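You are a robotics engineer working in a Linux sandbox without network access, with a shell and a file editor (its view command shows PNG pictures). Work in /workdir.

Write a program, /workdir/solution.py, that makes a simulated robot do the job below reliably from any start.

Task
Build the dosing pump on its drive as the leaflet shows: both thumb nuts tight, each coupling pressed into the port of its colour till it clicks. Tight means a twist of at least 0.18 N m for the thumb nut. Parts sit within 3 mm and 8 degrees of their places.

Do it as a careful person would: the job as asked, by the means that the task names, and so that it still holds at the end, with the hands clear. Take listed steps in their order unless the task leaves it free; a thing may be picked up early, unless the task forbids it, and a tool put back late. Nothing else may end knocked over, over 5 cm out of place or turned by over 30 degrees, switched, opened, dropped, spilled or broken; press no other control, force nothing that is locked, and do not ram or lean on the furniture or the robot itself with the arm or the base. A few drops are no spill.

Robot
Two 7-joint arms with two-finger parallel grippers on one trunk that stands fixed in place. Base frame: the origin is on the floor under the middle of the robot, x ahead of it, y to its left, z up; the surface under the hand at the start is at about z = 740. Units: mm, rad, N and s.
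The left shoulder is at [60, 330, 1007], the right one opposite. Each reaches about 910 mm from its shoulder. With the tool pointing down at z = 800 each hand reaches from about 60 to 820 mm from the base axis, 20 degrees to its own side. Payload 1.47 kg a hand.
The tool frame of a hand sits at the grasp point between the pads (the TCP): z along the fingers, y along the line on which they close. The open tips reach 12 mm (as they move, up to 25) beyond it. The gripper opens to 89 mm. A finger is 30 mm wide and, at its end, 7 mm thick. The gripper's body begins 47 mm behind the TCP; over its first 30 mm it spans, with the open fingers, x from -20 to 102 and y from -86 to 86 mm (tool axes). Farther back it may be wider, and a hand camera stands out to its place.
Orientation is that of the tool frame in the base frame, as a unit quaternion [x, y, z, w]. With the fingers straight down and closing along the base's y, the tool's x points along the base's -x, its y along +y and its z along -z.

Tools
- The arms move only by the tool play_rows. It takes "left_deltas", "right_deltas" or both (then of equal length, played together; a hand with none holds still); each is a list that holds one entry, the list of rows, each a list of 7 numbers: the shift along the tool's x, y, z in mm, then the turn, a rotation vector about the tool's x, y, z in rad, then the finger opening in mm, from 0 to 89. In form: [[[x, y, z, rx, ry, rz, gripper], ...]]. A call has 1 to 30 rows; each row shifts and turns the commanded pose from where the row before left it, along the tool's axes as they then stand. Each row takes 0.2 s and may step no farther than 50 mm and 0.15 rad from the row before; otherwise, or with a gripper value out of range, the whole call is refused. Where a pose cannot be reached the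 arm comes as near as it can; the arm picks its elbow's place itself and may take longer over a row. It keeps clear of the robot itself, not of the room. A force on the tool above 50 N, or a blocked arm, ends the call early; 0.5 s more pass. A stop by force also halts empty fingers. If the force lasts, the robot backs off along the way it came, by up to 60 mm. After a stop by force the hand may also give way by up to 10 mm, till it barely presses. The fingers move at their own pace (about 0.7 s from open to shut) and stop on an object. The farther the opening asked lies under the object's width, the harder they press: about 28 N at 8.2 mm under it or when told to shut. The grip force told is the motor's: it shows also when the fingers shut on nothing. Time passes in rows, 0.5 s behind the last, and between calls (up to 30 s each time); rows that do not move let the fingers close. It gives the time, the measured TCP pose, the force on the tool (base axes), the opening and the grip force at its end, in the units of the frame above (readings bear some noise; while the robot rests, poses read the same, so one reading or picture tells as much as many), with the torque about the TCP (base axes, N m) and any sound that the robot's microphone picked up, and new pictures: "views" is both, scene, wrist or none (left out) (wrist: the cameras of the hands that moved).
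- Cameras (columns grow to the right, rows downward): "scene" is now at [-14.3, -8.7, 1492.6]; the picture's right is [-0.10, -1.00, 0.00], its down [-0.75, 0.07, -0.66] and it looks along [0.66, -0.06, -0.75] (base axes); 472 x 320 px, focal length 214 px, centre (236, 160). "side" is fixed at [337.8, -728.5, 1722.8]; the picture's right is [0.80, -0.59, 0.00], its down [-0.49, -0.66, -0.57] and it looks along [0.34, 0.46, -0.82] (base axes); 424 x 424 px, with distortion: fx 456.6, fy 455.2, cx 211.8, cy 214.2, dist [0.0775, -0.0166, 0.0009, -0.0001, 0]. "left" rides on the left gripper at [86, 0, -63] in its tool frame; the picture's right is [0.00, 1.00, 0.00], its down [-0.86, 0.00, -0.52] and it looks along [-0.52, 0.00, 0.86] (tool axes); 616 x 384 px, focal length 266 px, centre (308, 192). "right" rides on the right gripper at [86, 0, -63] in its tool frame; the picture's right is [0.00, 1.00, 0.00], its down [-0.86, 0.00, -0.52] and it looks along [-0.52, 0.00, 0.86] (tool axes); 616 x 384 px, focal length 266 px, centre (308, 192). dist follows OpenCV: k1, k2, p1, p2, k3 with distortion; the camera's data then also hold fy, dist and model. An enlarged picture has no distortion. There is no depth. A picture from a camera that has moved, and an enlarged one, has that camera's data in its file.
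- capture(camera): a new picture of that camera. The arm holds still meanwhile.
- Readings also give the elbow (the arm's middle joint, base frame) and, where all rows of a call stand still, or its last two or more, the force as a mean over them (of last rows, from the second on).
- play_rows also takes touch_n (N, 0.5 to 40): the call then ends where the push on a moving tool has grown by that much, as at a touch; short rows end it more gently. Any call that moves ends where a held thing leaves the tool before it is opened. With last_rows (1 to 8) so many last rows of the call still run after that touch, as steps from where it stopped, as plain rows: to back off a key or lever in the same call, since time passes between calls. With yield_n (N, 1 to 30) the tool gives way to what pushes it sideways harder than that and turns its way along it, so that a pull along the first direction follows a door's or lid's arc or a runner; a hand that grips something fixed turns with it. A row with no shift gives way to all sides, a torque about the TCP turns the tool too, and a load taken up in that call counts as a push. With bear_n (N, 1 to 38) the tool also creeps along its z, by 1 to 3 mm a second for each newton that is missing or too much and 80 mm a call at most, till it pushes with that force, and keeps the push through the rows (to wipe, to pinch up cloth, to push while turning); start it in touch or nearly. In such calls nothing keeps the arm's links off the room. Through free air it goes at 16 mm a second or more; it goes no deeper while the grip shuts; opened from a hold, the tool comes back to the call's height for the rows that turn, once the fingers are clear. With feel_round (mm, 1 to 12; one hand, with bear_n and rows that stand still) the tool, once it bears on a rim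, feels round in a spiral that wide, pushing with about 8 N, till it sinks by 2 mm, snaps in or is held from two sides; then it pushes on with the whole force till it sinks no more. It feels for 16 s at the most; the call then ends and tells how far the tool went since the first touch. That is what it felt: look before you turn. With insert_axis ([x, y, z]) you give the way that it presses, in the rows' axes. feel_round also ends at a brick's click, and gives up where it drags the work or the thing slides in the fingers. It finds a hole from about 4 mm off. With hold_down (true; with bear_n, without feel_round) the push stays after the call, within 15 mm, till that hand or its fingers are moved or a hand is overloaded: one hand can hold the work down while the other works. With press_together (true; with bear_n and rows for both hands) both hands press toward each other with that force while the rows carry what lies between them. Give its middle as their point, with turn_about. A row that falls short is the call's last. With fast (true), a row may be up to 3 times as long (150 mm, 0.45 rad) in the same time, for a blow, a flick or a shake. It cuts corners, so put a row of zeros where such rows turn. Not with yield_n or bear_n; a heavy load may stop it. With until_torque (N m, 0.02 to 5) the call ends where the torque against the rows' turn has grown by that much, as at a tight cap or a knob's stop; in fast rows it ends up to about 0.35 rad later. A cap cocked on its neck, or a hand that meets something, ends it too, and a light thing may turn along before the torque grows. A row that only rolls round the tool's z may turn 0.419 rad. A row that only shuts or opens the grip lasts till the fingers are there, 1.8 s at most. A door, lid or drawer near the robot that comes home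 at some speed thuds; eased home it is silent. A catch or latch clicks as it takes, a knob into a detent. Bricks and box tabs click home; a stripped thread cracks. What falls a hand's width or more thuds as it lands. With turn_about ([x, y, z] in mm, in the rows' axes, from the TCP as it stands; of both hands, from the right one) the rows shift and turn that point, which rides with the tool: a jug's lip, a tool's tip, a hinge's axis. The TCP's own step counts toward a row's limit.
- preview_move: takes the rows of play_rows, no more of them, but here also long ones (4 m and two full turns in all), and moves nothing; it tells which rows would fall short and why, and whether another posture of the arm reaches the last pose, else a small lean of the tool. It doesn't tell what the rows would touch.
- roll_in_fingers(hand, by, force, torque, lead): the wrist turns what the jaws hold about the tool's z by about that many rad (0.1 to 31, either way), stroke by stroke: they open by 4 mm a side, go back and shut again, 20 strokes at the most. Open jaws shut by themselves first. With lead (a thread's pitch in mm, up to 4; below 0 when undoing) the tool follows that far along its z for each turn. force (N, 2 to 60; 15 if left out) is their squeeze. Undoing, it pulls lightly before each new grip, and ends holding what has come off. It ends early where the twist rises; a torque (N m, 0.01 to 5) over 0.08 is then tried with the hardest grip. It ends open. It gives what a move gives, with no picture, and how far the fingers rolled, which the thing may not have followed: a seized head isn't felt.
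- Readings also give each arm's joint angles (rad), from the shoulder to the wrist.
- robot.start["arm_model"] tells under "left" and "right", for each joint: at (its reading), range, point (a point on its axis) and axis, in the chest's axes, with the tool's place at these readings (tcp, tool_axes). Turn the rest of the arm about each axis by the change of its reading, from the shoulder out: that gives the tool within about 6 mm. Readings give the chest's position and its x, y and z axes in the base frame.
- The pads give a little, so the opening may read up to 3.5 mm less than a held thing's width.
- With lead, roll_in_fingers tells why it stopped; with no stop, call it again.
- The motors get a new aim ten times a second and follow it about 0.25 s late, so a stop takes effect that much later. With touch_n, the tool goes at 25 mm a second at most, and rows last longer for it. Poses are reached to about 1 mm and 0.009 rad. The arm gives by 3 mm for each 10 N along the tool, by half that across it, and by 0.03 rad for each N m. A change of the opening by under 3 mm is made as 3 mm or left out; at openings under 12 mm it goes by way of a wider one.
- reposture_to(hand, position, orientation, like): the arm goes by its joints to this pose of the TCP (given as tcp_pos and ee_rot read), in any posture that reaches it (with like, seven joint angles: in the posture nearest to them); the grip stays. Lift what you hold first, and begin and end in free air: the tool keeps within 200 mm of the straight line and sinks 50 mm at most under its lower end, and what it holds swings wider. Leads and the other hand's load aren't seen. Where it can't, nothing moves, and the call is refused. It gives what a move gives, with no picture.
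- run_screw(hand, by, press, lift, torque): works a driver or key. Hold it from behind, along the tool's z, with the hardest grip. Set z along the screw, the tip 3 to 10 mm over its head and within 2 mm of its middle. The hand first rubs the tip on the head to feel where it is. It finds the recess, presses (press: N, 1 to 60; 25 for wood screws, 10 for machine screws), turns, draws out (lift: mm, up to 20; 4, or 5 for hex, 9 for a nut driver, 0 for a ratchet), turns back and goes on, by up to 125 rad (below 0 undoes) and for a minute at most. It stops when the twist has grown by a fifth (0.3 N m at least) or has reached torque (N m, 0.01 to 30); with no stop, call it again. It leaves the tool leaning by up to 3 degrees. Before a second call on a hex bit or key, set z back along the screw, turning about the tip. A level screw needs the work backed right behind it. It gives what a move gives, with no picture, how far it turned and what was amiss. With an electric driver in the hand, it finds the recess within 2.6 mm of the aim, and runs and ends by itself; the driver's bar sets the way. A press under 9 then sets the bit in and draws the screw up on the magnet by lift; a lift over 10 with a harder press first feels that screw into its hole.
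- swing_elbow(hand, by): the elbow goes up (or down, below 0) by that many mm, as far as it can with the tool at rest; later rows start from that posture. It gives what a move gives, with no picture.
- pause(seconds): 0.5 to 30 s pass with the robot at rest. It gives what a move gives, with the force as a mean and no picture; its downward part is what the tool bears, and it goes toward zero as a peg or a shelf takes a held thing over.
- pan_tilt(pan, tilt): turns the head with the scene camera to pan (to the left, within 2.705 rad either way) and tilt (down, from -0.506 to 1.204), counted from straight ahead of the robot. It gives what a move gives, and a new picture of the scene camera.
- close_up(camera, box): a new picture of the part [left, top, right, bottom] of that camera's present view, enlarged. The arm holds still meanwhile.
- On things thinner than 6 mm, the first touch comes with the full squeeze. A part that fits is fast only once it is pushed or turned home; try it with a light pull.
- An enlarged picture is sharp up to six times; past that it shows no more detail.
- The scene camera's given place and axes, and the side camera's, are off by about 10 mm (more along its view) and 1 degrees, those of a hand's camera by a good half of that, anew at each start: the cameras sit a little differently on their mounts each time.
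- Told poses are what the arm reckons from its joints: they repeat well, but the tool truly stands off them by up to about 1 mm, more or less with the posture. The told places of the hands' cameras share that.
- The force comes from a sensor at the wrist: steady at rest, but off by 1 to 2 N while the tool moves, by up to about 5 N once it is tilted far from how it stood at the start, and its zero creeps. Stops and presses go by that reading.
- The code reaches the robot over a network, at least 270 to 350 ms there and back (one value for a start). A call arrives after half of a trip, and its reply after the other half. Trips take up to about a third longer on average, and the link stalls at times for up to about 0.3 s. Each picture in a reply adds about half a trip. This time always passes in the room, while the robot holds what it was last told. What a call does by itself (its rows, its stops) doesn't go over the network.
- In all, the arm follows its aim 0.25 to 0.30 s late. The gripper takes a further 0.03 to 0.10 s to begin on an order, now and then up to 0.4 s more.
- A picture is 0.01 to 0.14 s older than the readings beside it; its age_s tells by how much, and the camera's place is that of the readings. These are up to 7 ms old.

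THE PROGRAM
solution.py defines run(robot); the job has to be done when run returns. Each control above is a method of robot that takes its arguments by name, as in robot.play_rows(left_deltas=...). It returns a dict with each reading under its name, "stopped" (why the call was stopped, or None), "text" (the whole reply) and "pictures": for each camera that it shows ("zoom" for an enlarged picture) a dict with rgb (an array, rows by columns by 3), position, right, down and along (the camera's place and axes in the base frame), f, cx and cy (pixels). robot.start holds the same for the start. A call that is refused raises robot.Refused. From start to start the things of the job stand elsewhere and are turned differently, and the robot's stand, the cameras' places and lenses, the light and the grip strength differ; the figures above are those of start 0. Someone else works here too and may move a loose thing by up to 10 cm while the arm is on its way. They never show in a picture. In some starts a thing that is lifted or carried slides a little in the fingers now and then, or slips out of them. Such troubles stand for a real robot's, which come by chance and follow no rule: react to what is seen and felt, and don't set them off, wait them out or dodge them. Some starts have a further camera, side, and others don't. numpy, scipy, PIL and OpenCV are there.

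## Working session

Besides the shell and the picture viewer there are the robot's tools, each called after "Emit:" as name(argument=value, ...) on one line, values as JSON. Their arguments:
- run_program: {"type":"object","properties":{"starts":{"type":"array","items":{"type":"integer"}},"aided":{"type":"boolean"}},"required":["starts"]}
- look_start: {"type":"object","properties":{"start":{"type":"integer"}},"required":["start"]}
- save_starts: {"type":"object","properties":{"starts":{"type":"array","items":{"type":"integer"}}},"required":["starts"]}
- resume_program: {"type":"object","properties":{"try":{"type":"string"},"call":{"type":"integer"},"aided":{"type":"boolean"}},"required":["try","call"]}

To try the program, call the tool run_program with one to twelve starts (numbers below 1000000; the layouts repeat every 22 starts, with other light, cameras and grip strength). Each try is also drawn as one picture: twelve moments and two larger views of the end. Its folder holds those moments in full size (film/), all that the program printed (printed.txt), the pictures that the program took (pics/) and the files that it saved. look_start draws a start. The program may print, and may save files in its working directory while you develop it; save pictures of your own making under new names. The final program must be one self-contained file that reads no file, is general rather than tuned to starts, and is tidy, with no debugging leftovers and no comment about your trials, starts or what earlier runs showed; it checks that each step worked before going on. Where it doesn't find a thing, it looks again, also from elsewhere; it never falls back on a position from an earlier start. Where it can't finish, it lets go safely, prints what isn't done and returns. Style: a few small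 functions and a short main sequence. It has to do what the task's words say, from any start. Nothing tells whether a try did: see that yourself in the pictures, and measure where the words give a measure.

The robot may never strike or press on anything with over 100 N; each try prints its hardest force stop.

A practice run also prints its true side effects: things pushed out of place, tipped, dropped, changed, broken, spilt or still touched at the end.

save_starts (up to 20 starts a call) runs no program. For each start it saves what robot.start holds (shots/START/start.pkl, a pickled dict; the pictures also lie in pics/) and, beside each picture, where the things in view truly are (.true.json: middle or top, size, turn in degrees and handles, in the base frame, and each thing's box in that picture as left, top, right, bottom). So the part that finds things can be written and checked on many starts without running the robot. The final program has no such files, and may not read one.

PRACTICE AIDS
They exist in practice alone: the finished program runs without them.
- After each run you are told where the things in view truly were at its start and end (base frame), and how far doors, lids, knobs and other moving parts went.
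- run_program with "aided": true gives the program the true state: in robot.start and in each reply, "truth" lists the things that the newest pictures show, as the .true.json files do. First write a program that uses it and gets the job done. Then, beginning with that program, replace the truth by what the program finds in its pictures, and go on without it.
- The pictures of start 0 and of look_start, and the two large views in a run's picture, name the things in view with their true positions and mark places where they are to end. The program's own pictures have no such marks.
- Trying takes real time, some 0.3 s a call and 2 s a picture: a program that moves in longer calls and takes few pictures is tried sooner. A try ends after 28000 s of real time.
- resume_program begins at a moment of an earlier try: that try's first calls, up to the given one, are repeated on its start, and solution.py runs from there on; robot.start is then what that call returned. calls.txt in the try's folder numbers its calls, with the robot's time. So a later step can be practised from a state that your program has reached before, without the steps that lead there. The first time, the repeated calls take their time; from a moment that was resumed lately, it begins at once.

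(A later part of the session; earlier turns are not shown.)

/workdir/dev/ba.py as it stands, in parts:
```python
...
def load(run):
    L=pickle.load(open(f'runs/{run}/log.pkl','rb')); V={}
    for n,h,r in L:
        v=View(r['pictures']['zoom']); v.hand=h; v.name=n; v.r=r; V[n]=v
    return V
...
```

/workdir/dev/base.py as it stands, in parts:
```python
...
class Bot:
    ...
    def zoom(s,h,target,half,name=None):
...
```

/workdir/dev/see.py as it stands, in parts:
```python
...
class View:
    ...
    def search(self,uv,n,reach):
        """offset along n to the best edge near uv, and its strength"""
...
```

Emit:
run_program(starts=[65,66,67,68,69,70,71,72,73,74,75,76])

```text
start 65: the program ran to its end; ended at 1488 s after 493 calls; force stops 0; side effects: none; picture: runs/068_start65/film.png
truly, at the start (base frame, mm): pump rotor middle [689.0, -331.0, 753.0], turned -159.0 degrees; pump roller middle [602.0, 221.0, 748.0], turned -109.0 degrees; pump roller middle [421.0, -46.0, 748.0], turned 35.0 degrees; pump roller middle [715.0, -211.0, 748.0], turned 90.0 degrees; pump roller middle [482.0, 167.0, 748.0], turned -119.0 degrees; rotor plate middle [511.0, -63.0, 750.0], turned -120.0 degrees; pump housing middle [443.0, -362.0, 753.0], turned 109.0 degrees; tube cassette middle [456.0, -609.0, 752.0], turned 82.0 degrees; pump cover middle [691.0, -531.0, 750.0], turned 29.0 degrees; thumb nut middle [789.0, 133.0, 749.0], turned 55.0 degrees; thumb nut middle [553.0, 40.0, 749.0], turned 161.0 degrees; inlet coupling middle [832.0, 70.0, 748.0], turned 52.0 degrees; outlet coupling middle [684.0, 220.0, 748.0], turned -135.0 degrees
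truly, at the end (base frame, mm): pump rotor middle [610.0, -209.0, 808.0], turned -91.0 degrees; pump roller middle [594.0, -193.0, 807.0], turned -46.0 degrees; pump roller middle [626.0, -193.0, 807.0], turned 119.0 degrees; pump roller middle [594.0, -226.0, 807.0], turned 137.0 degrees; rotor plate middle [610.0, -209.0, 826.0], turned 179.0 degrees; pump housing middle [616.0, -209.0, 808.0], turned -90.0 degrees; tube cassette middle [597.0, -209.0, 807.0], turned -89.0 degrees; pump cover middle [616.0, -209.0, 832.0], turned -90.0 degrees; thumb nut middle [610.0, -268.0, 835.0], turned 66.0 degrees; thumb nut middle [610.0, -152.0, 835.0], turned 152.0 degrees; inlet coupling middle [552.0, -180.0, 828.0], turned 161.0 degrees; outlet coupling middle [553.0, -240.0, 828.0], turned -178.0 degrees; leaflet middle [901.0, -301.0, 873.0], turned -90.0 degrees
inlet coupling, try 1: no hand gets at the inlet coupling
inlet coupling, try 2: no hand gets at the inlet coupling

start 66: the program ran to its end; ended at 1486 s after 473 calls; force stops 1, the hardest at 50 N; side effects: none; picture: runs/068_start66/film.png
truly, at the start (base frame, mm): pump rotor middle [767.0, -26.0, 753.0], turned 16.0 degrees; pump roller middle [493.0, -6.0, 748.0], turned -146.0 degrees; pump roller middle [762.0, 278.0, 748.0], turned 8.0 degrees; pump roller middle [684.0, 204.0, 748.0], turned -94.0 degrees; rotor plate middle [647.0, 150.0, 750.0], turned -177.0 degrees; pump housing middle [541.0, -415.0, 753.0], turned 110.0 degrees; tube cassette middle [691.0, -618.0, 752.0], turned 88.0 degrees; pump cover middle [785.0, -372.0, 750.0], turned -88.0 degrees; thumb nut middle [556.0, -85.0, 749.0], turned 77.0 degrees; thumb nut middle [550.0, 7.0,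 749.0], turned -37.0 degrees; inlet coupling middle [824.0, 125.0, 748.0], turned -76.0 degrees; outlet coupling middle [564.0, 249.0, 748.0], turned -39.0 degrees
truly, at the end (base frame, mm): pump rotor middle [660.0, -160.0, 808.0], turned 0.0 degrees; pump roller middle [675.0, -144.0, 807.0], turned -135.0 degrees; pump roller middle [676.0, -176.0, 807.0], turned -50.0 degrees; pump roller middle [644.0, -144.0, 807.0], turned -109.0 degrees; pump roller middle [644.0, -176.0, 807.0], turned 165.0 degrees; rotor plate middle [660.0, -160.0, 826.0], turned 180.0 degrees; pump housing middle [665.0, -160.0, 808.0], turned -90.0 degrees; tube cassette middle [646.0, -160.0, 807.0], turned -90.0 degrees; pump cover middle [666.0, -159.0, 832.0], turned -90.0 degrees; thumb nut middle [660.0, -218.0, 835.0], turned 123.0 degrees; thumb nut middle [660.0, -102.0, 835.0], turned -52.0 degrees; inlet coupling middle [602.0, -130.0, 828.0], turned -93.0 degrees; outlet coupling middle [602.0, -189.0, 829.0], turned -165.0 degrees
roller, try 1: the roller slipped out of the fingers
roller, try 1: the roller slipped out of the fingers

start 67: the program ran to its end; ended at 1054 s after 335 calls; force stops 0; side effects: none; picture: runs/068_start67/film.png
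truly, at the start (base frame, mm): pump rotor middle [366.0, 142.0, 753.0], turned -179.0 degrees; pump roller middle [516.0, 239.0, 748.0], turned 176.0 degrees; pump roller middle [775.0, -38.0, 748.0], turned 9.0 degrees; pump roller middle [754.0, -93.0, 748.0], turned 107.0 degrees; pump roller middle [374.0, -32.0, 748.0], turned 89.0 degrees; rotor plate middle [452.0, -139.0, 750.0], turned -17.0 degrees; pump housing middle [543.0, -314.0, 753.0], turned 3.0 degrees; tube cassette middle [419.0, -507.0, 752.0], turned 119.0 degrees; pump cover middle [714.0, -287.0, 750.0], turned -78.0 degrees; thumb nut middle [695.0, -68.0, 749.0], turned -59.0 degrees; thumb nut middle [481.0, -15.0, 749.0], turned -64.0 degrees; inlet coupling middle [641.0, 320.0, 748.0], turned -7.0 degrees; outlet coupling middle [609.0, 170.0, 748.0], turned 34.0 degrees; coupling holder middle [720.0, 170.0, 751.0], turned -90.0 degrees
truly, at the end (base frame, mm): pump rotor middle [610.0, -110.0, 808.0], turned 180.0 degrees; pump roller middle [626.0, -94.0, 807.0], turned -172.0 degrees; pump roller middle [626.0, -126.0, 807.0], turned -47.0 degrees; pump roller middle [594.0, -126.0, 807.0], turned 121.0 degrees; pump roller middle [594.0, -94.0, 807.0], turned 104.0 degrees; rotor plate middle [610.0, -110.0, 826.0], turned 0.0 degrees; pump housing middle [616.0, -110.0, 808.0], turned -90.0 degrees; tube cassette middle [596.0, -111.0, 807.0], turned -90.0 degrees; pump cover middle [616.0, -109.0, 832.0], turned -90.0 degrees; thumb nut middle [610.0, -168.0, 835.0], turned -43.0 degrees; thumb nut middle [610.0, -52.0, 835.0], turned -58.0 degrees; inlet coupling middle [552.0, -81.0, 828.0], turned -148.0 degrees; outlet coupling middle [552.0, -141.0, 828.0], turned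 172.0 degrees; coupling holder middle [720.0, 170.0, 751.0], turned -90.0 degrees

start 68: the program ran to its end; ended at 1205 s after 398 calls; force stops 0; side effects: none; picture: runs/068_start68/film.png
truly, at the start (base frame, mm): pump rotor middle [576.0, 47.0, 753.0], turned 179.0 degrees; pump roller middle [564.0, 147.0, 748.0], turned 25.0 degrees; pump roller middle [479.0, -50.0, 748.0], turned 80.0 degrees; pump roller middle [652.0, 0.0, 748.0], turned -41.0 degrees; pump roller middle [566.0, 110.0, 748.0], turned 93.0 degrees; rotor plate middle [506.0, 263.0, 750.0], turned 176.0 degrees; pump housing middle [530.0, -366.0, 753.0], turned -23.0 degrees; tube cassette middle [513.0, -543.0, 752.0], turned -80.0 degrees; pump cover middle [818.0, -450.0, 750.0], turned -179.0 degrees; thumb nut middle [437.0, 72.0, 749.0], turned -135.0 degrees; thumb nut middle [703.0, -57.0, 749.0], turned -95.0 degrees; inlet coupling middle [716.0, -234.0, 748.0], turned -26.0 degrees; outlet coupling middle [764.0, 178.0, 748.0], turned 116.0 degrees
truly, at the end (base frame, mm): pump rotor middle [610.0, -160.0, 808.0], turned -177.0 degrees; pump roller middle [595.0, -177.0, 807.0], turned 146.0 degrees; pump roller middle [628.0, -175.0, 807.0], turned -58.0 degrees; pump roller middle [626.0, -143.0, 807.0], turned -24.0 degrees; rotor plate middle [611.0, -160.0, 826.0], turned -177.0 degrees; pump housing middle [615.0, -159.0, 808.0], turned -90.0 degrees; tube cassette middle [596.0, -159.0, 807.0], turned -90.0 degrees; pump cover middle [616.0, -159.0, 832.0], turned -90.0 degrees; thumb nut middle [610.0, -102.0, 835.0], turned -148.0 degrees; thumb nut middle [610.0, -218.0, 835.0], turned -118.0 degrees; inlet coupling middle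 [552.0, -129.0, 829.0], turned -162.0 degrees; outlet coupling middle [552.0, -189.0, 828.0], turned 136.0 degrees
roller, try 1: the roller slipped out of the fingers

start 69: the program ran to its end; ended at 1478 s after 479 calls; force stops 0; side effects: none; picture: runs/068_start69/film.png
truly, at the start (base frame, mm): pump rotor middle [434.0, -37.0, 753.0], turned -92.0 degrees; pump roller middle [512.0, -49.0, 748.0], turned -16.0 degrees; pump roller middle [751.0, 125.0, 748.0], turned 81.0 degrees; pump roller middle [695.0, 372.0, 748.0], turned 152.0 degrees; pump roller middle [783.0, 178.0, 748.0], turned 10.0 degrees; rotor plate middle [576.0, 432.0, 750.0], turned 6.0 degrees; pump housing middle [680.0, -223.0, 753.0], turned 170.0 degrees; tube cassette middle [851.0, -302.0, 752.0], turned 167.0 degrees; pump cover middle [607.0, -435.0, 750.0], turned 36.0 degrees; thumb nut middle [699.0, 307.0, 749.0], turned 111.0 degrees; thumb nut middle [584.0, 180.0, 749.0], turned 13.0 degrees; inlet coupling middle [686.0, 89.0, 748.0], turned 56.0 degrees; outlet coupling middle [818.0, 352.0, 748.0], turned 11.0 degrees
truly, at the end (base frame, mm): pump rotor middle [660.0, -9.0, 808.0], turned -90.0 degrees; pump roller middle [644.0, 6.0, 807.0], turned -17.0 degrees; pump roller middle [644.0, -26.0, 807.0], turned -24.0 degrees; pump roller middle [676.0, 6.0, 807.0], turned -177.0 degrees; pump roller middle [676.0, -25.0, 807.0], turned -15.0 degrees; rotor plate middle [660.0, -9.0, 826.0], turned 0.0 degrees; pump housing middle [666.0, -10.0, 808.0], turned -90.0 degrees; tube cassette middle [645.0, -9.0, 807.0], turned -91.0 degrees; pump cover middle [666.0, -10.0, 832.0], turned -90.0 degrees; thumb nut middle [660.0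, -68.0, 835.0], turned 84.0 degrees; thumb nut middle [660.0, 48.0, 835.0], turned 8.0 degrees; inlet coupling middle [602.0, 21.0, 828.0], turned -48.0 degrees; outlet coupling middle [601.0, -39.0, 828.0], turned -177.0 degrees; coupling holder middle [770.0, 270.0, 751.0], turned -90.0 degrees
roller, try 1: the roller slipped out of the fingers
cover, try 1: the cover slipped out of the fingers
cover, try 2: the cover slipped out of the fingers

start 70: the program ran to its end; ended at 1335 s after 435 calls; force stops 1, the hardest at 61 N; side effects: none; picture: runs/068_start70/film.png
truly, at the start (base frame, mm): pump rotor middle [477.0, -13.0, 753.0], turned 27.0 degrees; pump roller middle [819.0, 377.0, 748.0], turned 33.0 degrees; pump roller middle [496.0, 161.0, 748.0], turned -128.0 degrees; pump roller middle [748.0, 353.0, 748.0], turned -127.0 degrees; pump roller middle [773.0, 90.0, 748.0], turned -51.0 degrees; rotor plate middle [805.0, -8.0, 750.0], turned 113.0 degrees; pump housing middle [600.0, -149.0, 753.0], turned -14.0 degrees; tube cassette middle [613.0, -411.0, 752.0], turned -134.0 degrees; pump cover middle [756.0, -214.0, 750.0], turned -85.0 degrees; thumb nut middle [697.0, 327.0, 749.0], turned -168.0 degrees; thumb nut middle [676.0, 242.0, 749.0], turned 10.0 degrees; inlet coupling middle [763.0, 131.0, 748.0], turned -106.0 degrees; outlet coupling middle [626.0, 348.0, 748.0], turned -65.0 degrees
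truly, at the end (base frame, mm): pump rotor middle [660.0, -10.0, 808.0], turned 1.0 degrees; pump roller middle [645.0, -26.0, 807.0], turned -106.0 degrees; pump roller middle [677.0, -26.0, 807.0], turned -27.0 degrees; pump roller middle [677.0, 7.0, 807.0], turned -156.0 degrees; pump roller middle [644.0, 6.0, 807.0], turned -19.0 degrees; rotor plate middle [660.0, -10.0, 826.0], turned 91.0 degrees; pump housing middle [665.0, -10.0, 808.0], turned -90.0 degrees; tube cassette middle [646.0, -10.0, 807.0], turned -89.0 degrees; pump cover middle [665.0, -10.0, 832.0], turned -90.0 degrees; thumb nut middle [660.0, 48.0, 835.0], turned 173.0 degrees; thumb nut middle [660.0, -68.0, 835.0], turned -16.0 degrees; inlet coupling middle [602.0, 20.0, 829.0], turned -166.0 degrees; outlet coupling middle [602.0, -40.0, 828.0], turned -150.0 degrees; coupling holder middle [770.0, 270.0, 751.0], turned -90.0 degrees
roller, try 1: the roller slipped out of the fingers
roller, try 1: the roller slipped out of the fingers
inlet coupling, try 1: the inlet coupling slipped out of the fingers

start 71: the program ran to its end; ended at 1251 s after 395 calls; force stops 0; side effects: none; picture: runs/068_start71/film.png
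truly, at the start (base frame, mm): pump rotor middle [464.0, 85.0, 753.0], turned 56.0 degrees; pump roller middle [638.0, 154.0, 748.0], turned -104.0 degrees; pump roller middle [576.0, 234.0, 748.0], turned 73.0 degrees; pump roller middle [760.0, 266.0, 748.0], turned 154.0 degrees; pump roller middle [595.0, 152.0, 748.0], turned 158.0 degrees; rotor plate middle [715.0, -128.0, 750.0], turned -146.0 degrees; pump housing middle [533.0, -319.0, 753.0], turned 51.0 degrees; tube cassette middle [742.0, -500.0, 752.0], turned -68.0 degrees; pump cover middle [718.0, -270.0, 750.0], turned -92.0 degrees; thumb nut middle [649.0, 229.0, 749.0], turned 76.0 degrees; thumb nut middle [555.0, 134.0, 749.0], turned 93.0 degrees; inlet coupling middle [731.0, -54.0, 748.0], turned 92.0 degrees; outlet coupling middle [780.0, 135.0, 748.0], turned -59.0 degrees
truly, at the end (base frame, mm): pump rotor middle [610.0, -110.0, 808.0], turned 91.0 degrees; pump roller middle [594.0, -94.0, 807.0], turned -116.0 degrees; pump roller middle [627.0, -126.0, 807.0], turned -33.0 degrees; pump roller middle [595.0, -126.0, 807.0], turned 34.0 degrees; pump roller middle [626.0, -93.0, 807.0], turned 173.0 degrees; rotor plate middle [610.0, -110.0, 826.0], turned -179.0 degrees; pump housing middle [615.0, -110.0, 808.0], turned -89.0 degrees; tube cassette middle [597.0, -110.0, 807.0], turned -89.0 degrees; pump cover middle [616.0, -110.0, 832.0], turned -90.0 degrees; thumb nut middle [610.0, -52.0, 835.0], turned 67.0 degrees; thumb nut middle [610.0, -168.0, 835.0], turned 63.0 degrees; inlet coupling middle [552.0, -81.0, 828.0], turned -112.0 degrees; outlet coupling middle [553.0, -141.0, 828.0], turned 148.0 degrees; coupling holder middle [720.0, 170.0, 751.0], turned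 -90.0 degrees
outlet coupling, try 1: the outlet coupling slipped out of the fingers

start 72: the program ran to its end; ended at 1087 s after 351 calls; force stops 0; side effects: none; picture: runs/068_start72/film.png
truly, at the start (base frame, mm): pump rotor middle [688.0, 428.0, 753.0], turned -163.0 degrees; pump roller middle [697.0, 154.0, 748.0], turned -123.0 degrees; pump roller middle [557.0, 168.0, 748.0], turned 76.0 degrees; pump roller middle [562.0, 419.0, 748.0], turned 138.0 degrees; pump roller middle [728.0, 48.0, 748.0], turned 13.0 degrees; rotor plate middle [500.0, 72.0, 750.0], turned -11.0 degrees; pump housing middle [480.0, -184.0, 753.0], turned -78.0 degrees; tube cassette middle [580.0, -435.0, 752.0], turned -115.0 degrees; pump cover middle [678.0, -168.0, 750.0], turned 32.0 degrees; thumb nut middle [650.0, 189.0, 749.0], turned -160.0 degrees; thumb nut middle [823.0, 259.0, 749.0], turned -116.0 degrees; inlet coupling middle [492.0, 201.0, 748.0], turned 77.0 degrees; outlet coupling middle [580.0, 276.0, 748.0], turned 166.0 degrees; leaflet middle [884.0, 13.0, 873.0], turned -89.0 degrees
truly, at the end (base frame, mm): pump rotor middle [610.0, -10.0, 808.0], turned -180.0 degrees; pump roller middle [626.0, 6.0, 807.0], turned -77.0 degrees; pump roller middle [594.0, 6.0, 807.0], turned 62.0 degrees; pump roller middle [594.0, -26.0, 807.0], turned -178.0 degrees; pump roller middle [626.0, -25.0, 807.0], turned 0.0 degrees; rotor plate middle [609.0, -10.0, 826.0], turned 0.0 degrees; pump housing middle [615.0, -11.0, 808.0], turned -90.0 degrees; tube cassette middle [596.0, -11.0, 807.0], turned -90.0 degrees; pump cover middle [615.0, -10.0, 832.0], turned -90.0 degrees; thumb nut middle [610.0, 48.0, 835.0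], turned -165.0 degrees; thumb nut middle [610.0, -68.0, 835.0], turned -24.0 degrees; inlet coupling middle [552.0, 19.0, 828.0], turned -148.0 degrees; outlet coupling middle [552.0, -41.0, 828.0], turned -154.0 degrees; coupling holder middle [720.0, 270.0, 751.0], turned -90.0 degrees

start 73: the program ran to its end; ended at 1202 s after 371 calls; force stops 0; side effects: none; picture: runs/068_start73/film.png
truly, at the start (base frame, mm): pump rotor middle [433.0, 263.0, 753.0], turned 60.0 degrees; pump roller middle [471.0, -89.0, 748.0], turned -9.0 degrees; pump roller middle [565.0, 378.0, 748.0], turned 81.0 degrees; pump roller middle [749.0, -17.0, 748.0], turned -78.0 degrees; pump roller middle [657.0, 253.0, 748.0], turned -40.0 degrees; rotor plate middle [545.0, 46.0, 750.0], turned 88.0 degrees; pump housing middle [434.0, -206.0, 753.0], turned -160.0 degrees; tube cassette middle [436.0, -467.0, 752.0], turned 100.0 degrees; pump cover middle [788.0, -372.0, 750.0], turned -97.0 degrees; thumb nut middle [422.0, 104.0, 749.0], turned -130.0 degrees; thumb nut middle [770.0, 308.0, 749.0], turned -38.0 degrees; inlet coupling middle [507.0, 343.0, 748.0], turned -13.0 degrees; outlet coupling middle [796.0, 205.0, 748.0], turned -3.0 degrees
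truly, at the end (base frame, mm): pump rotor middle [610.0, -110.0, 808.0], turned 91.0 degrees; pump roller middle [626.0, -94.0, 807.0], turned 75.0 degrees; pump roller middle [593.0, -94.0, 807.0], turned 51.0 degrees; pump roller middle [626.0, -126.0, 807.0], turned -89.0 degrees; pump roller middle [594.0, -127.0, 807.0], turned -131.0 degrees; rotor plate middle [610.0, -110.0, 826.0], turned 91.0 degrees; pump housing middle [616.0, -110.0, 808.0], turned -90.0 degrees; tube cassette middle [595.0, -111.0, 807.0], turned -90.0 degrees; pump cover middle [616.0, -109.0, 832.0], turned -90.0 degrees; thumb nut middle [610.0, -52.0, 835.0], turned -142.0 degrees; thumb nut middle [610.0, -168.0, 835.0], turned -84.0 degrees; inlet coupling middle [551.0, -81.0, 828.0], turned -148.0 degrees; outlet coupling middle [551.0, -141.0, 828.0], turned -24.0 degrees
cassette, try 1: the cassette does not sit in its place

start 74: the program ran to its end; ended at 1065 s after 354 calls; force stops 1, the hardest at 50 N; side effects: none; picture: runs/068_start74/film.png
truly, at the start (base frame, mm): pump rotor middle [661.0, -54.0, 753.0], turned 6.0 degrees; pump roller middle [449.0, -190.0, 748.0], turned 138.0 degrees; pump roller middle [564.0, -77.0, 748.0], turned 3.0 degrees; pump roller middle [695.0, -240.0, 748.0], turned 6.0 degrees; pump roller middle [750.0, -144.0, 748.0], turned -49.0 degrees; rotor plate middle [611.0, 318.0, 750.0], turned -162.0 degrees; pump housing middle [496.0, -345.0, 753.0], turned -10.0 degrees; tube cassette middle [726.0, -622.0, 752.0], turned 158.0 degrees; pump cover middle [666.0, -442.0, 750.0], turned -77.0 degrees; thumb nut middle [646.0, 188.0, 749.0], turned -128.0 degrees; thumb nut middle [555.0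, -9.0, 749.0], turned 136.0 degrees; inlet coupling middle [495.0, 194.0, 748.0], turned -104.0 degrees; outlet coupling middle [555.0, 201.0, 748.0], turned 48.0 degrees
truly, at the end (base frame, mm): pump rotor middle [610.0, -210.0, 808.0], turned 2.0 degrees; pump roller middle [594.0, -194.0, 807.0], turned 108.0 degrees; pump roller middle [625.0, -193.0, 807.0], turned -15.0 degrees; pump roller middle [627.0, -225.0, 807.0], turned -36.0 degrees; pump roller middle [595.0, -226.0, 807.0], turned -120.0 degrees; rotor plate middle [610.0, -210.0, 826.0], turned 92.0 degrees; pump housing middle [616.0, -210.0, 808.0], turned -90.0 degrees; tube cassette middle [597.0, -210.0, 807.0], turned -90.0 degrees; pump cover middle [615.0, -210.0, 832.0], turned -90.0 degrees; thumb nut middle [610.0, -268.0, 835.0], turned -130.0 degrees; thumb nut middle [610.0, -152.0, 835.0], turned 118.0 degrees; inlet coupling middle [553.0, -180.0, 829.0], turned -165.0 degrees; outlet coupling middle [553.0, -240.0, 828.0], turned 180.0 degrees; leaflet middle [900.0, -281.0, 873.0], turned -93.0 degrees

start 75: the program ran to its end; ended at 1097 s after 346 calls; force stops 0; side effects: none; picture: runs/068_start75/film.png
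truly, at the start (base frame, mm): pump rotor middle [704.0, 54.0, 753.0], turned 146.0 degrees; pump roller middle [600.0, -90.0, 748.0], turned 111.0 degrees; pump roller middle [761.0, 328.0, 748.0], turned 147.0 degrees; pump roller middle [517.0, 126.0, 748.0], turned -179.0 degrees; pump roller middle [520.0, -11.0, 748.0], turned 108.0 degrees; rotor plate middle [684.0, 207.0, 750.0], turned 37.0 degrees; pump housing middle [603.0, -302.0, 753.0], turned -179.0 degrees; tube cassette middle [604.0, -450.0, 752.0], turned 126.0 degrees; pump cover middle [761.0, -342.0, 750.0], turned -99.0 degrees; thumb nut middle [522.0, -64.0, 749.0], turned -46.0 degrees; thumb nut middle [815.0, -38.0, 749.0], turned -26.0 degrees; inlet coupling middle [572.0, 133.0, 748.0], turned -170.0 degrees; outlet coupling middle [632.0, 7.0, 748.0], turned 128.0 degrees
truly, at the end (base frame, mm): pump rotor middle [710.0, -110.0, 808.0], turned 179.0 degrees; pump roller middle [694.0, -126.0, 807.0], turned 163.0 degrees; pump roller middle [727.0, -127.0, 807.0], turned 145.0 degrees; pump roller middle [727.0, -94.0, 807.0], turned -163.0 degrees; pump roller middle [694.0, -93.0, 807.0], turned 45.0 degrees; rotor plate middle [710.0, -110.0, 826.0], turned 88.0 degrees; pump housing middle [716.0, -110.0, 808.0], turned -90.0 degrees; tube cassette middle [695.0, -110.0, 807.0], turned -91.0 degrees; pump cover middle [716.0, -109.0, 832.0], turned -90.0 degrees; thumb nut middle [710.0, -52.0, 835.0], turned -9.0 degrees; thumb nut middle [710.0, -168.0, 835.0], turned -82.0 degrees; inlet coupling middle [651.0, -79.0, 829.0], turned -149.0 degrees; outlet coupling middle [651.0, -139.0, 829.0], turned -166.0 degrees

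start 76: the program ran to its end; ended at 1268 s after 403 calls; force stops 0; side effects: none; picture: runs/068_start76/film.png
truly, at the start (base frame, mm): pump rotor middle [769.0, 301.0, 753.0], turned -67.0 degrees; pump roller middle [563.0, 102.0, 748.0], turned 53.0 degrees; pump roller middle [446.0, -20.0, 748.0], turned 156.0 degrees; pump roller middle [477.0, 83.0, 748.0], turned -85.0 degrees; pump roller middle [510.0, -117.0, 748.0], turned -160.0 degrees; rotor plate middle [578.0, 392.0, 750.0], turned -17.0 degrees; pump housing middle [397.0, -221.0, 753.0], turned -5.0 degrees; tube cassette middle [609.0, -526.0, 752.0], turned -7.0 degrees; pump cover middle [682.0, -348.0, 750.0], turned -87.0 degrees; thumb nut middle [645.0, 192.0, 749.0], turned -80.0 degrees; thumb nut middle [585.0, 205.0, 749.0], turned -151.0 degrees; inlet coupling middle [736.0, -86.0, 748.0], turned -5.0 degrees; outlet coupling middle [676.0, 338.0, 748.0], turned 113.0 degrees; coupling holder middle [720.0, 170.0, 751.0], turned -90.0 degrees
truly, at the end (base frame, mm): pump rotor middle [610.0, -110.0, 808.0], turned -90.0 degrees; pump roller middle [594.0, -126.0, 807.0], turned 134.0 degrees; pump roller middle [627.0, -94.0, 807.0], turned 136.0 degrees; pump roller middle [595.0, -94.0, 807.0], turned -118.0 degrees; pump roller middle [627.0, -126.0, 807.0], turned -27.0 degrees; rotor plate middle [611.0, -110.0, 826.0], turned 0.0 degrees; pump housing middle [616.0, -111.0, 808.0], turned -90.0 degrees; tube cassette middle [596.0, -110.0, 807.0], turned -90.0 degrees; pump cover middle [616.0, -111.0, 832.0], turned -90.0 degrees; thumb nut middle [610.0, -52.0, 835.0], turned -96.0 degrees; thumb nut middle [610.0, -168.0, 835.0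], turned -177.0 degrees; inlet coupling middle [552.0, -81.0, 828.0], turned -112.0 degrees; outlet coupling middle [553.0, -141.0, 828.0], turned -148.0 degrees; coupling holder middle [720.0, 170.0, 751.0], turned -90.0 degrees
cover, try 1: the cover slipped out of the fingers
```

```bash
cd /workdir/runs; ls 068_start70 068_start70/pics | head -12; head -5 068_start70/calls.txt | cut -c1-250; for r in 067_start64 068_start66 068_start70 068_start74; do echo $r; grep -nE "force" $r/calls.txt | grep -vE "changed" | cut -c1-250 | head; done
```

```text
068_start70:
calls.txt
film
film.png
pics
printed.txt
solution.py

068_start70/pics:
000_left.json
000_left.png
000_right.json
1 3.2 s reposture_to
2 7.0 s reposture_to
3 9.1 s play_rows
4 9.5 s close_up
5 11.6 s play_rows
067_start64
068_start66
068_start70
068_start74
```

```bash
cd /workdir/runs; grep -c . 068_start70/calls.txt; awk 'NF>4' 068_start70/calls.txt | cut -c1-160 | tail -8; tail -22 068_start70/calls.txt | tr '\n' ';'; ls 068_start70/film; cd ../dev; cat > stops.py <<'EOF'
import sys,re; from show import *
for f in sorted(glob.glob('/workdir/runs/0[3-6]*/log.pkl')):
    L=pickle.load(open(f,'rb'))
    for i,(name,kw,r) in enumerate(L):
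        if isinstance(r,dict) and r.get('stopped') and re.search(r'limit|above|over 50|exceed',r['stopped']):
            print(f.split('/')[-2],i,len(L),name,{k:v for k,v in kw.items() if k in('bear_n','touch_n','hand')},r['stopped'][:110],'snap' in r['text'])
EOF
OMP_NUM_THREADS=1 python3 stops.py | tail -20
```

```text
435
414 1278.2 s close_up;415 1280.5 s play_rows;416 1283.8 s play_rows;417 1286.0 s play_rows;418 1292.8 s play_rows;419 1293.2 s close_up;420 1293.8 s capture;421 1297.3 s play_rows;422 1299.2 s play_rows;423 1302.9 s play_rows;424 1304.7 s play_rows;425 1306.3 s play_rows;426 1308.1 s play_rows;427 1311.5 s play_rows;428 1314.8 s play_rows;429 1318.2 s play_rows;430 1321.5 s play_rows;431 1322.6 s reposture_to;432 1325.2 s play_rows;433 1332.2 s play_rows;434 1333.7 s play_rows;435 1335.2 s reposture_to;00_0s.png
01_41s.png
02_95s.png
03_145s.png
04_218s.png
05_278s.png
06_397s.png
07_496s.png
08_688s.png
09_1085s.png
10_1204s.png
11_1335s.png
032_start24 309 317 play_rows {'bear_n': 26} stopped in row 9 (right hand): the force on the tool passed its limit at 50 N (the readings are from after the True
032_start26 367 376 play_rows {'bear_n': 32} stopped in row 8 (left hand): the force on the tool passed its limit at 50 N (the readings are from after the  True
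036_start22 154 159 play_rows {'bear_n': 26} stopped in row 5 (right hand): the force on the tool passed its limit at 50 N (the readings are from after the True
052_start38 368 374 play_rows {'bear_n': 32} stopped in row 4 (left hand): the force on the tool passed its limit at 50 N (the readings are from after the  True
054_start40 309 369 play_rows {'bear_n': 32} stopped in row 4 (left hand): the force on the tool passed its limit at 51 N (the readings are from after the  True
054_start46 369 374 play_rows {'bear_n': 26} stopped in row 6 (right hand): the force on the tool passed its limit at 50 N (the readings are from after the True
054_start49 327 397 play_rows {'bear_n': 32} stopped in row 5 (right hand): the force on the tool passed its limit at 50 N (the readings are from after the True
054_start50 291 342 play_rows {'bear_n': 26} stopped in row 3 (left hand): the force on the tool passed its limit at 50 N (the readings are from after the  True
```

View /workdir/runs/068_start70/film.png

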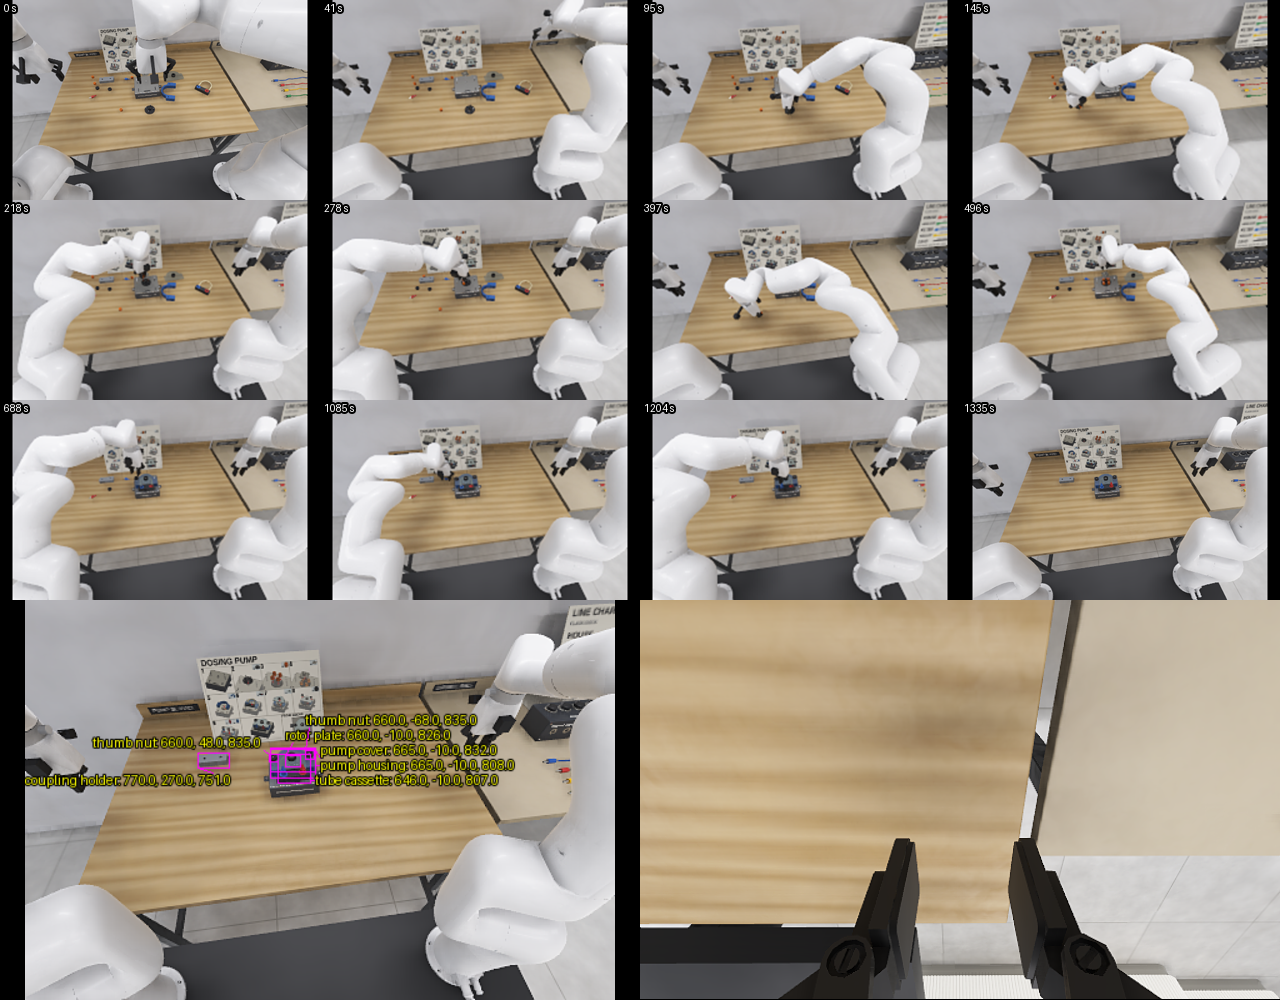

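```bash
cd /workdir/runs; ls 068_start65/pics/*.png | wc -l; python3 - <<'EOF'
import cv2,glob,numpy as np
def orange(im):
    b,g,r=[im[...,i].astype(int) for i in range(3)]
    m=((r>1.45*g)&(g>1.3*b)&(r>90)).astype(np.uint8)
    n,_,st,_=cv2.connectedComponentsWithStats(m)
    return int((st[1:,4]>500).sum()),int(m.sum())
ims=[]
for s in (65,68):
    F=sorted(glob.glob(f'068_start{s}/pics/*zoom.png'))
    C=[f for f in F if orange(cv2.imread(f))[0]>=3]
    print(s,[f.split('/')[-1][:3] for f in C])
    for f in C[-5:-1]:
        im=cv2.imread(f); cv2.putText(im,f"{s} {f.split('/')[-1]}",(5,25),0,.8,(255,0,255),2); ims.append(cv2.resize(im,(400,250)))
    while len(ims)%4: ims.append(ims[0]*0)
cv2.imwrite('/tmp/s.png',np.vstack([np.hstack(ims[i:i+4]) for i in range(0,len(ims),4)]))
EOF
```

```text
155
65 ['122', '129', '142']
68 ['042', '143', '193', '205']
```

View /tmp/s.png

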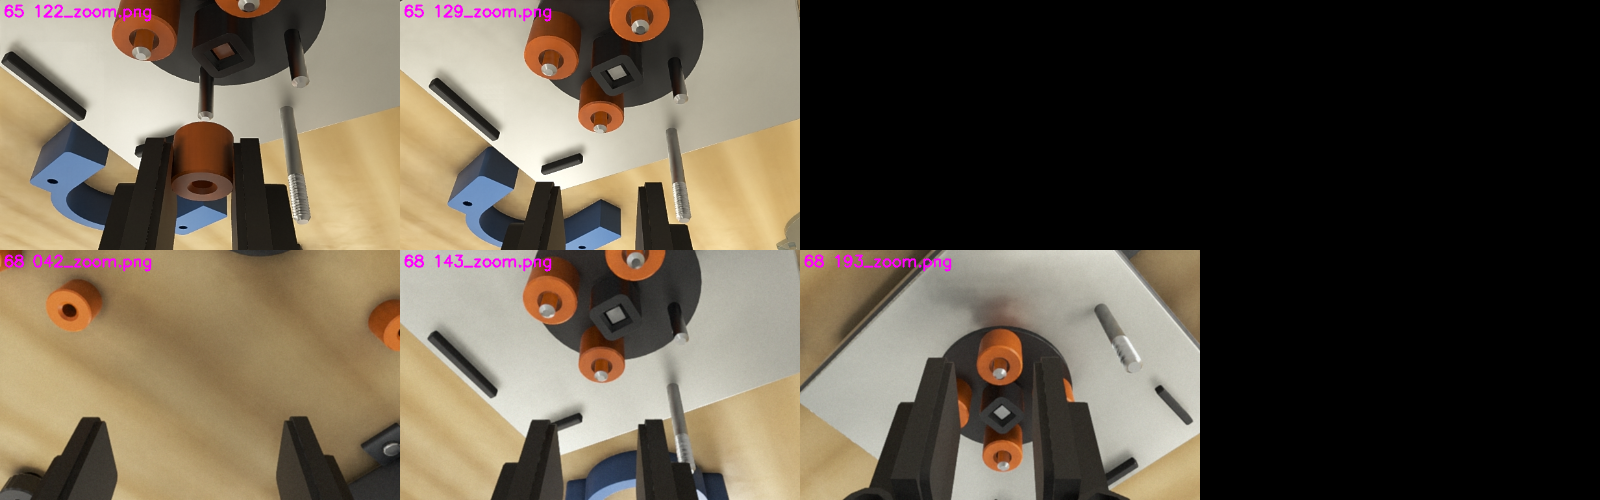

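```bash
cd /workdir/runs; ls 068_start65/pics/*.png | sed 's/.*\///; s/.png//' | awk -F_ '$1>270' | tr '\n' ' '; echo; ls 068_start73/pics/*zoom.png | sed 's/.*\///; s/_zoom.png//' | awk '$1>165 && $1<260' | tr '\n' ' '; python3 - <<'EOF'
import cv2,glob,numpy as np
F=sorted(glob.glob('068_start65/pics/142_zoom.png')+[f for f in glob.glob('068_start65/pics/*zoom.png') if int(f.split('/')[-1][:3])>285])[:20]
ims=[]
for f in F:
    im=cv2.imread(f); cv2.putText(im,f.split('/')[-1],(5,25),0,.9,(255,0,255),2); ims.append(cv2.resize(im,(320,200)))
while len(ims)%5: ims.append(ims[0]*0)
cv2.imwrite('/tmp/s.png',np.vstack([np.hstack(ims[i:i+5]) for i in range(0,len(ims),5)]))
EOF
```

```text
277_zoom 278_right 290_zoom 291_left 293_zoom 294_left 299_zoom 301_zoom 302_left 307_zoom 310_zoom 311_left 325_zoom 326_right 339_zoom 340_left 347_zoom 348_right 357_left 359_left 361_left 363_left 367_right 369_right 371_right 373_right 384_zoom 385_left 394_zoom 395_right 404_left 406_left 408_left 410_left 414_right 416_right 418_right 420_right 432_zoom 433_left 435_zoom 436_left 440_zoom 446_zoom 447_left 451_zoom 461_zoom 462_left 467_zoom 475_zoom 476_right 493_zoom 494_left 498_zoom 515_zoom 516_left 521_zoom 530_zoom 531_right 
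170 177 182 184 193 200 205 208 218 225 229 234 236 245 248 253 256 
```

View /tmp/s.png

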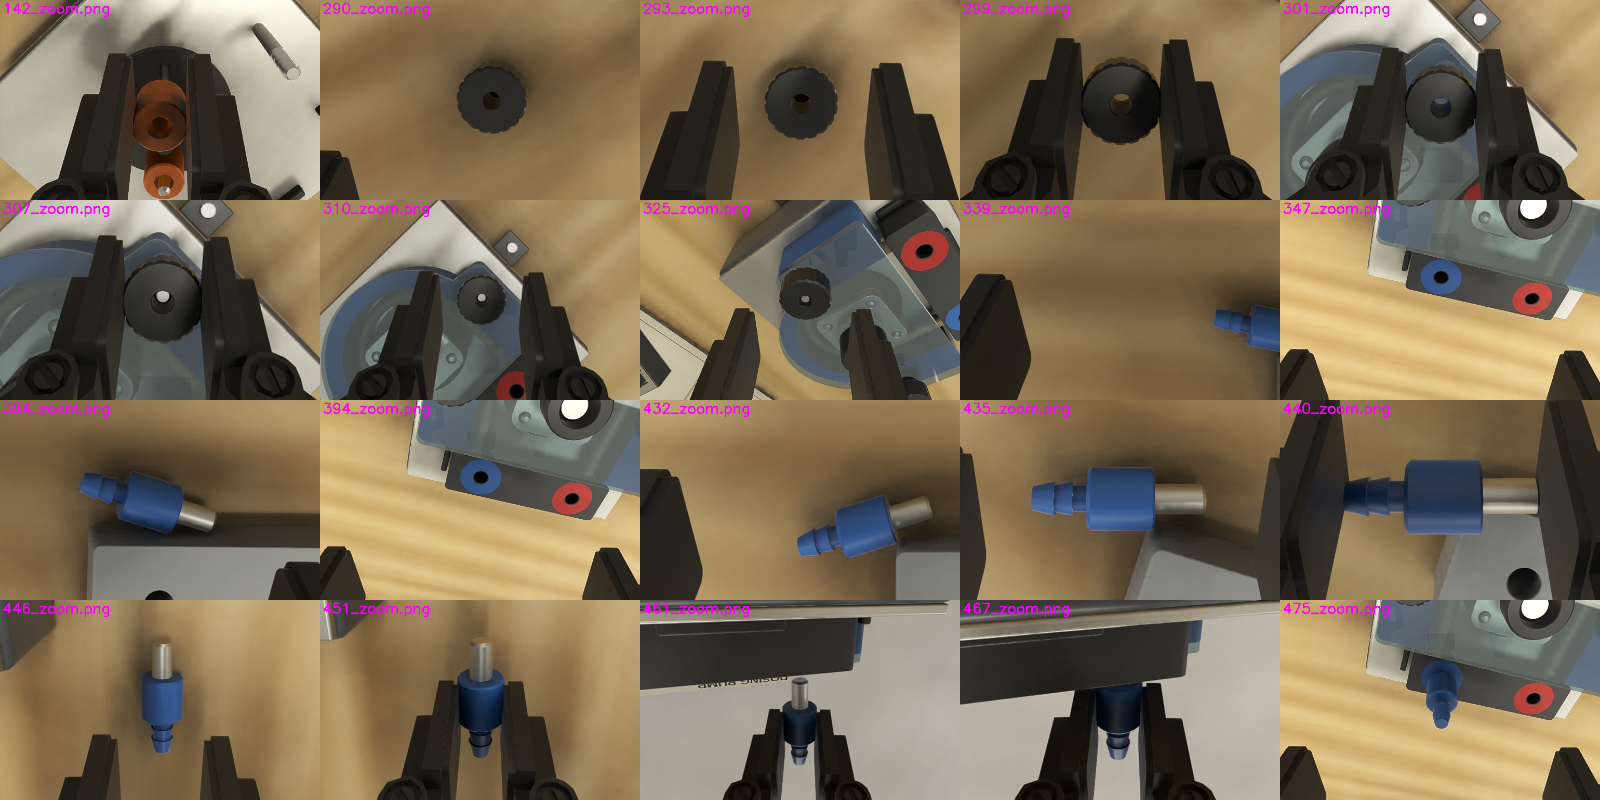

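```bash
cd /workdir/runs; for r in $(ls -d *start21 *start43 *start109 | tail -4); do echo $r; grep -E "^\S+ (inlet coupling|nut) \[|nudge" $r/dev.txt | cut -c1-150; done; grep -h "nudge" 05[2-5]*/dev.txt | cut -c1-120; grep -hE "cost" 05[2-5]*/dev.txt | awk '{for(i=1;i<=NF;i++) if($i=="cost" && $(i+1)>14) print}' | cut -c1-130; python3 - <<'EOF'
import cv2,glob,numpy as np
P='068_start65/pics/'
A=sorted(glob.glob(P+'*.png')); n=lambda f:int(f.split('/')[-1][:3])
F=[f for f in A if 143<n(f)<152 and 'zoom' in f][-1:]+[f for f in A if 'left' in f and 5<n(f)<20][1:3]+[P+'291_left.png',P+'340_left.png',P+'361_left.png']
ims=[]
for f in F:
    im=cv2.imread(f); cv2.putText(im,f.split('/')[-1],(5,25),0,.9,(255,0,255),2); ims.append(cv2.resize(im,(512,320)))
cv2.imwrite('/tmp/s.png',np.vstack([np.hstack(ims[i:i+3]) for i in range(0,len(ims),3)]))
EOF
```

```text
018_start21
[188] nut [552.59  39.32 747.88] right cost 0.67 lean 0.00 direct
[206] nut [788.24 132.93 747.82] left cost 5.79 lean 15.00 relay
[218] nut [ 480.   -104.55  748.5 ] right cost 0.75 lean 0.00 direct
[237] inlet coupling [831.27  69.66 748.17] left cost 23.21 lean 30.00 relay
[268] inlet coupling [831.58  66.85 748.39] left cost 23.25 lean 30.00 relay
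[297] inlet coupling [830.85  64.53 748.44] left cost 26.20 lean 40.00 relay
[308] inlet coupling [ 480.   -104.72  748.4 ] right cost 3.69 lean 0.00 direct
032_start21
[259] nut [551.24  39.41 747.6 ] right cost 0.75 width 25.70 lean 0.00 direct
[283] nut [786.85 132.84 747.24] left cost 4.33 width 25.70 lean 30.00 direct
[312] nudge inlet coupling [830.25  69.62 747.92] -9.40 [ 0. 88.  0.]
[325] inlet coupling [823.52  84.28 748.29] left cost 20.78 width 46.80 lean 25.00 relay
[335] inlet coupling [ 480.   -104.76  748.3 ] left cost 2.60 width 16.80 lean 10.00 direct
054_start43
[199] nut [549.81  40.04 748.14] right cost 0.75 width 25.70 lean 0.00 direct
[224] nut [785.55 133.34 746.19] left cost 4.40 width 25.70 lean 30.00 direct
[254] nudge inlet coupling [829.29  70.01 747.24] -8.96 [ 0. 88.  0.]
[267] nudge inlet coupling [820.17  93.85 748.69] -8.08 [-15.01  56.02   0.  ]
[278] inlet coupling [804.88 124.92 748.23] left cost 11.02 width 46.80 lean 20.00 relay
[289] inlet coupling [ 480.   -104.33  748.3 ] left cost 3.64 width 16.80 lean 10.00 direct
058_start109
[254] nudge inlet coupling [829.29  70.01 747.24] -8.96 [ 0. 88.  0.]
[267] nudge inlet coupling [820.17  93.85 748.69] -8.08 [-15.01  56.02   0.  ]
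[244] nudge inlet coupling [683.84  89.21 747.59] -7.39 [88.  0.  0.]
```

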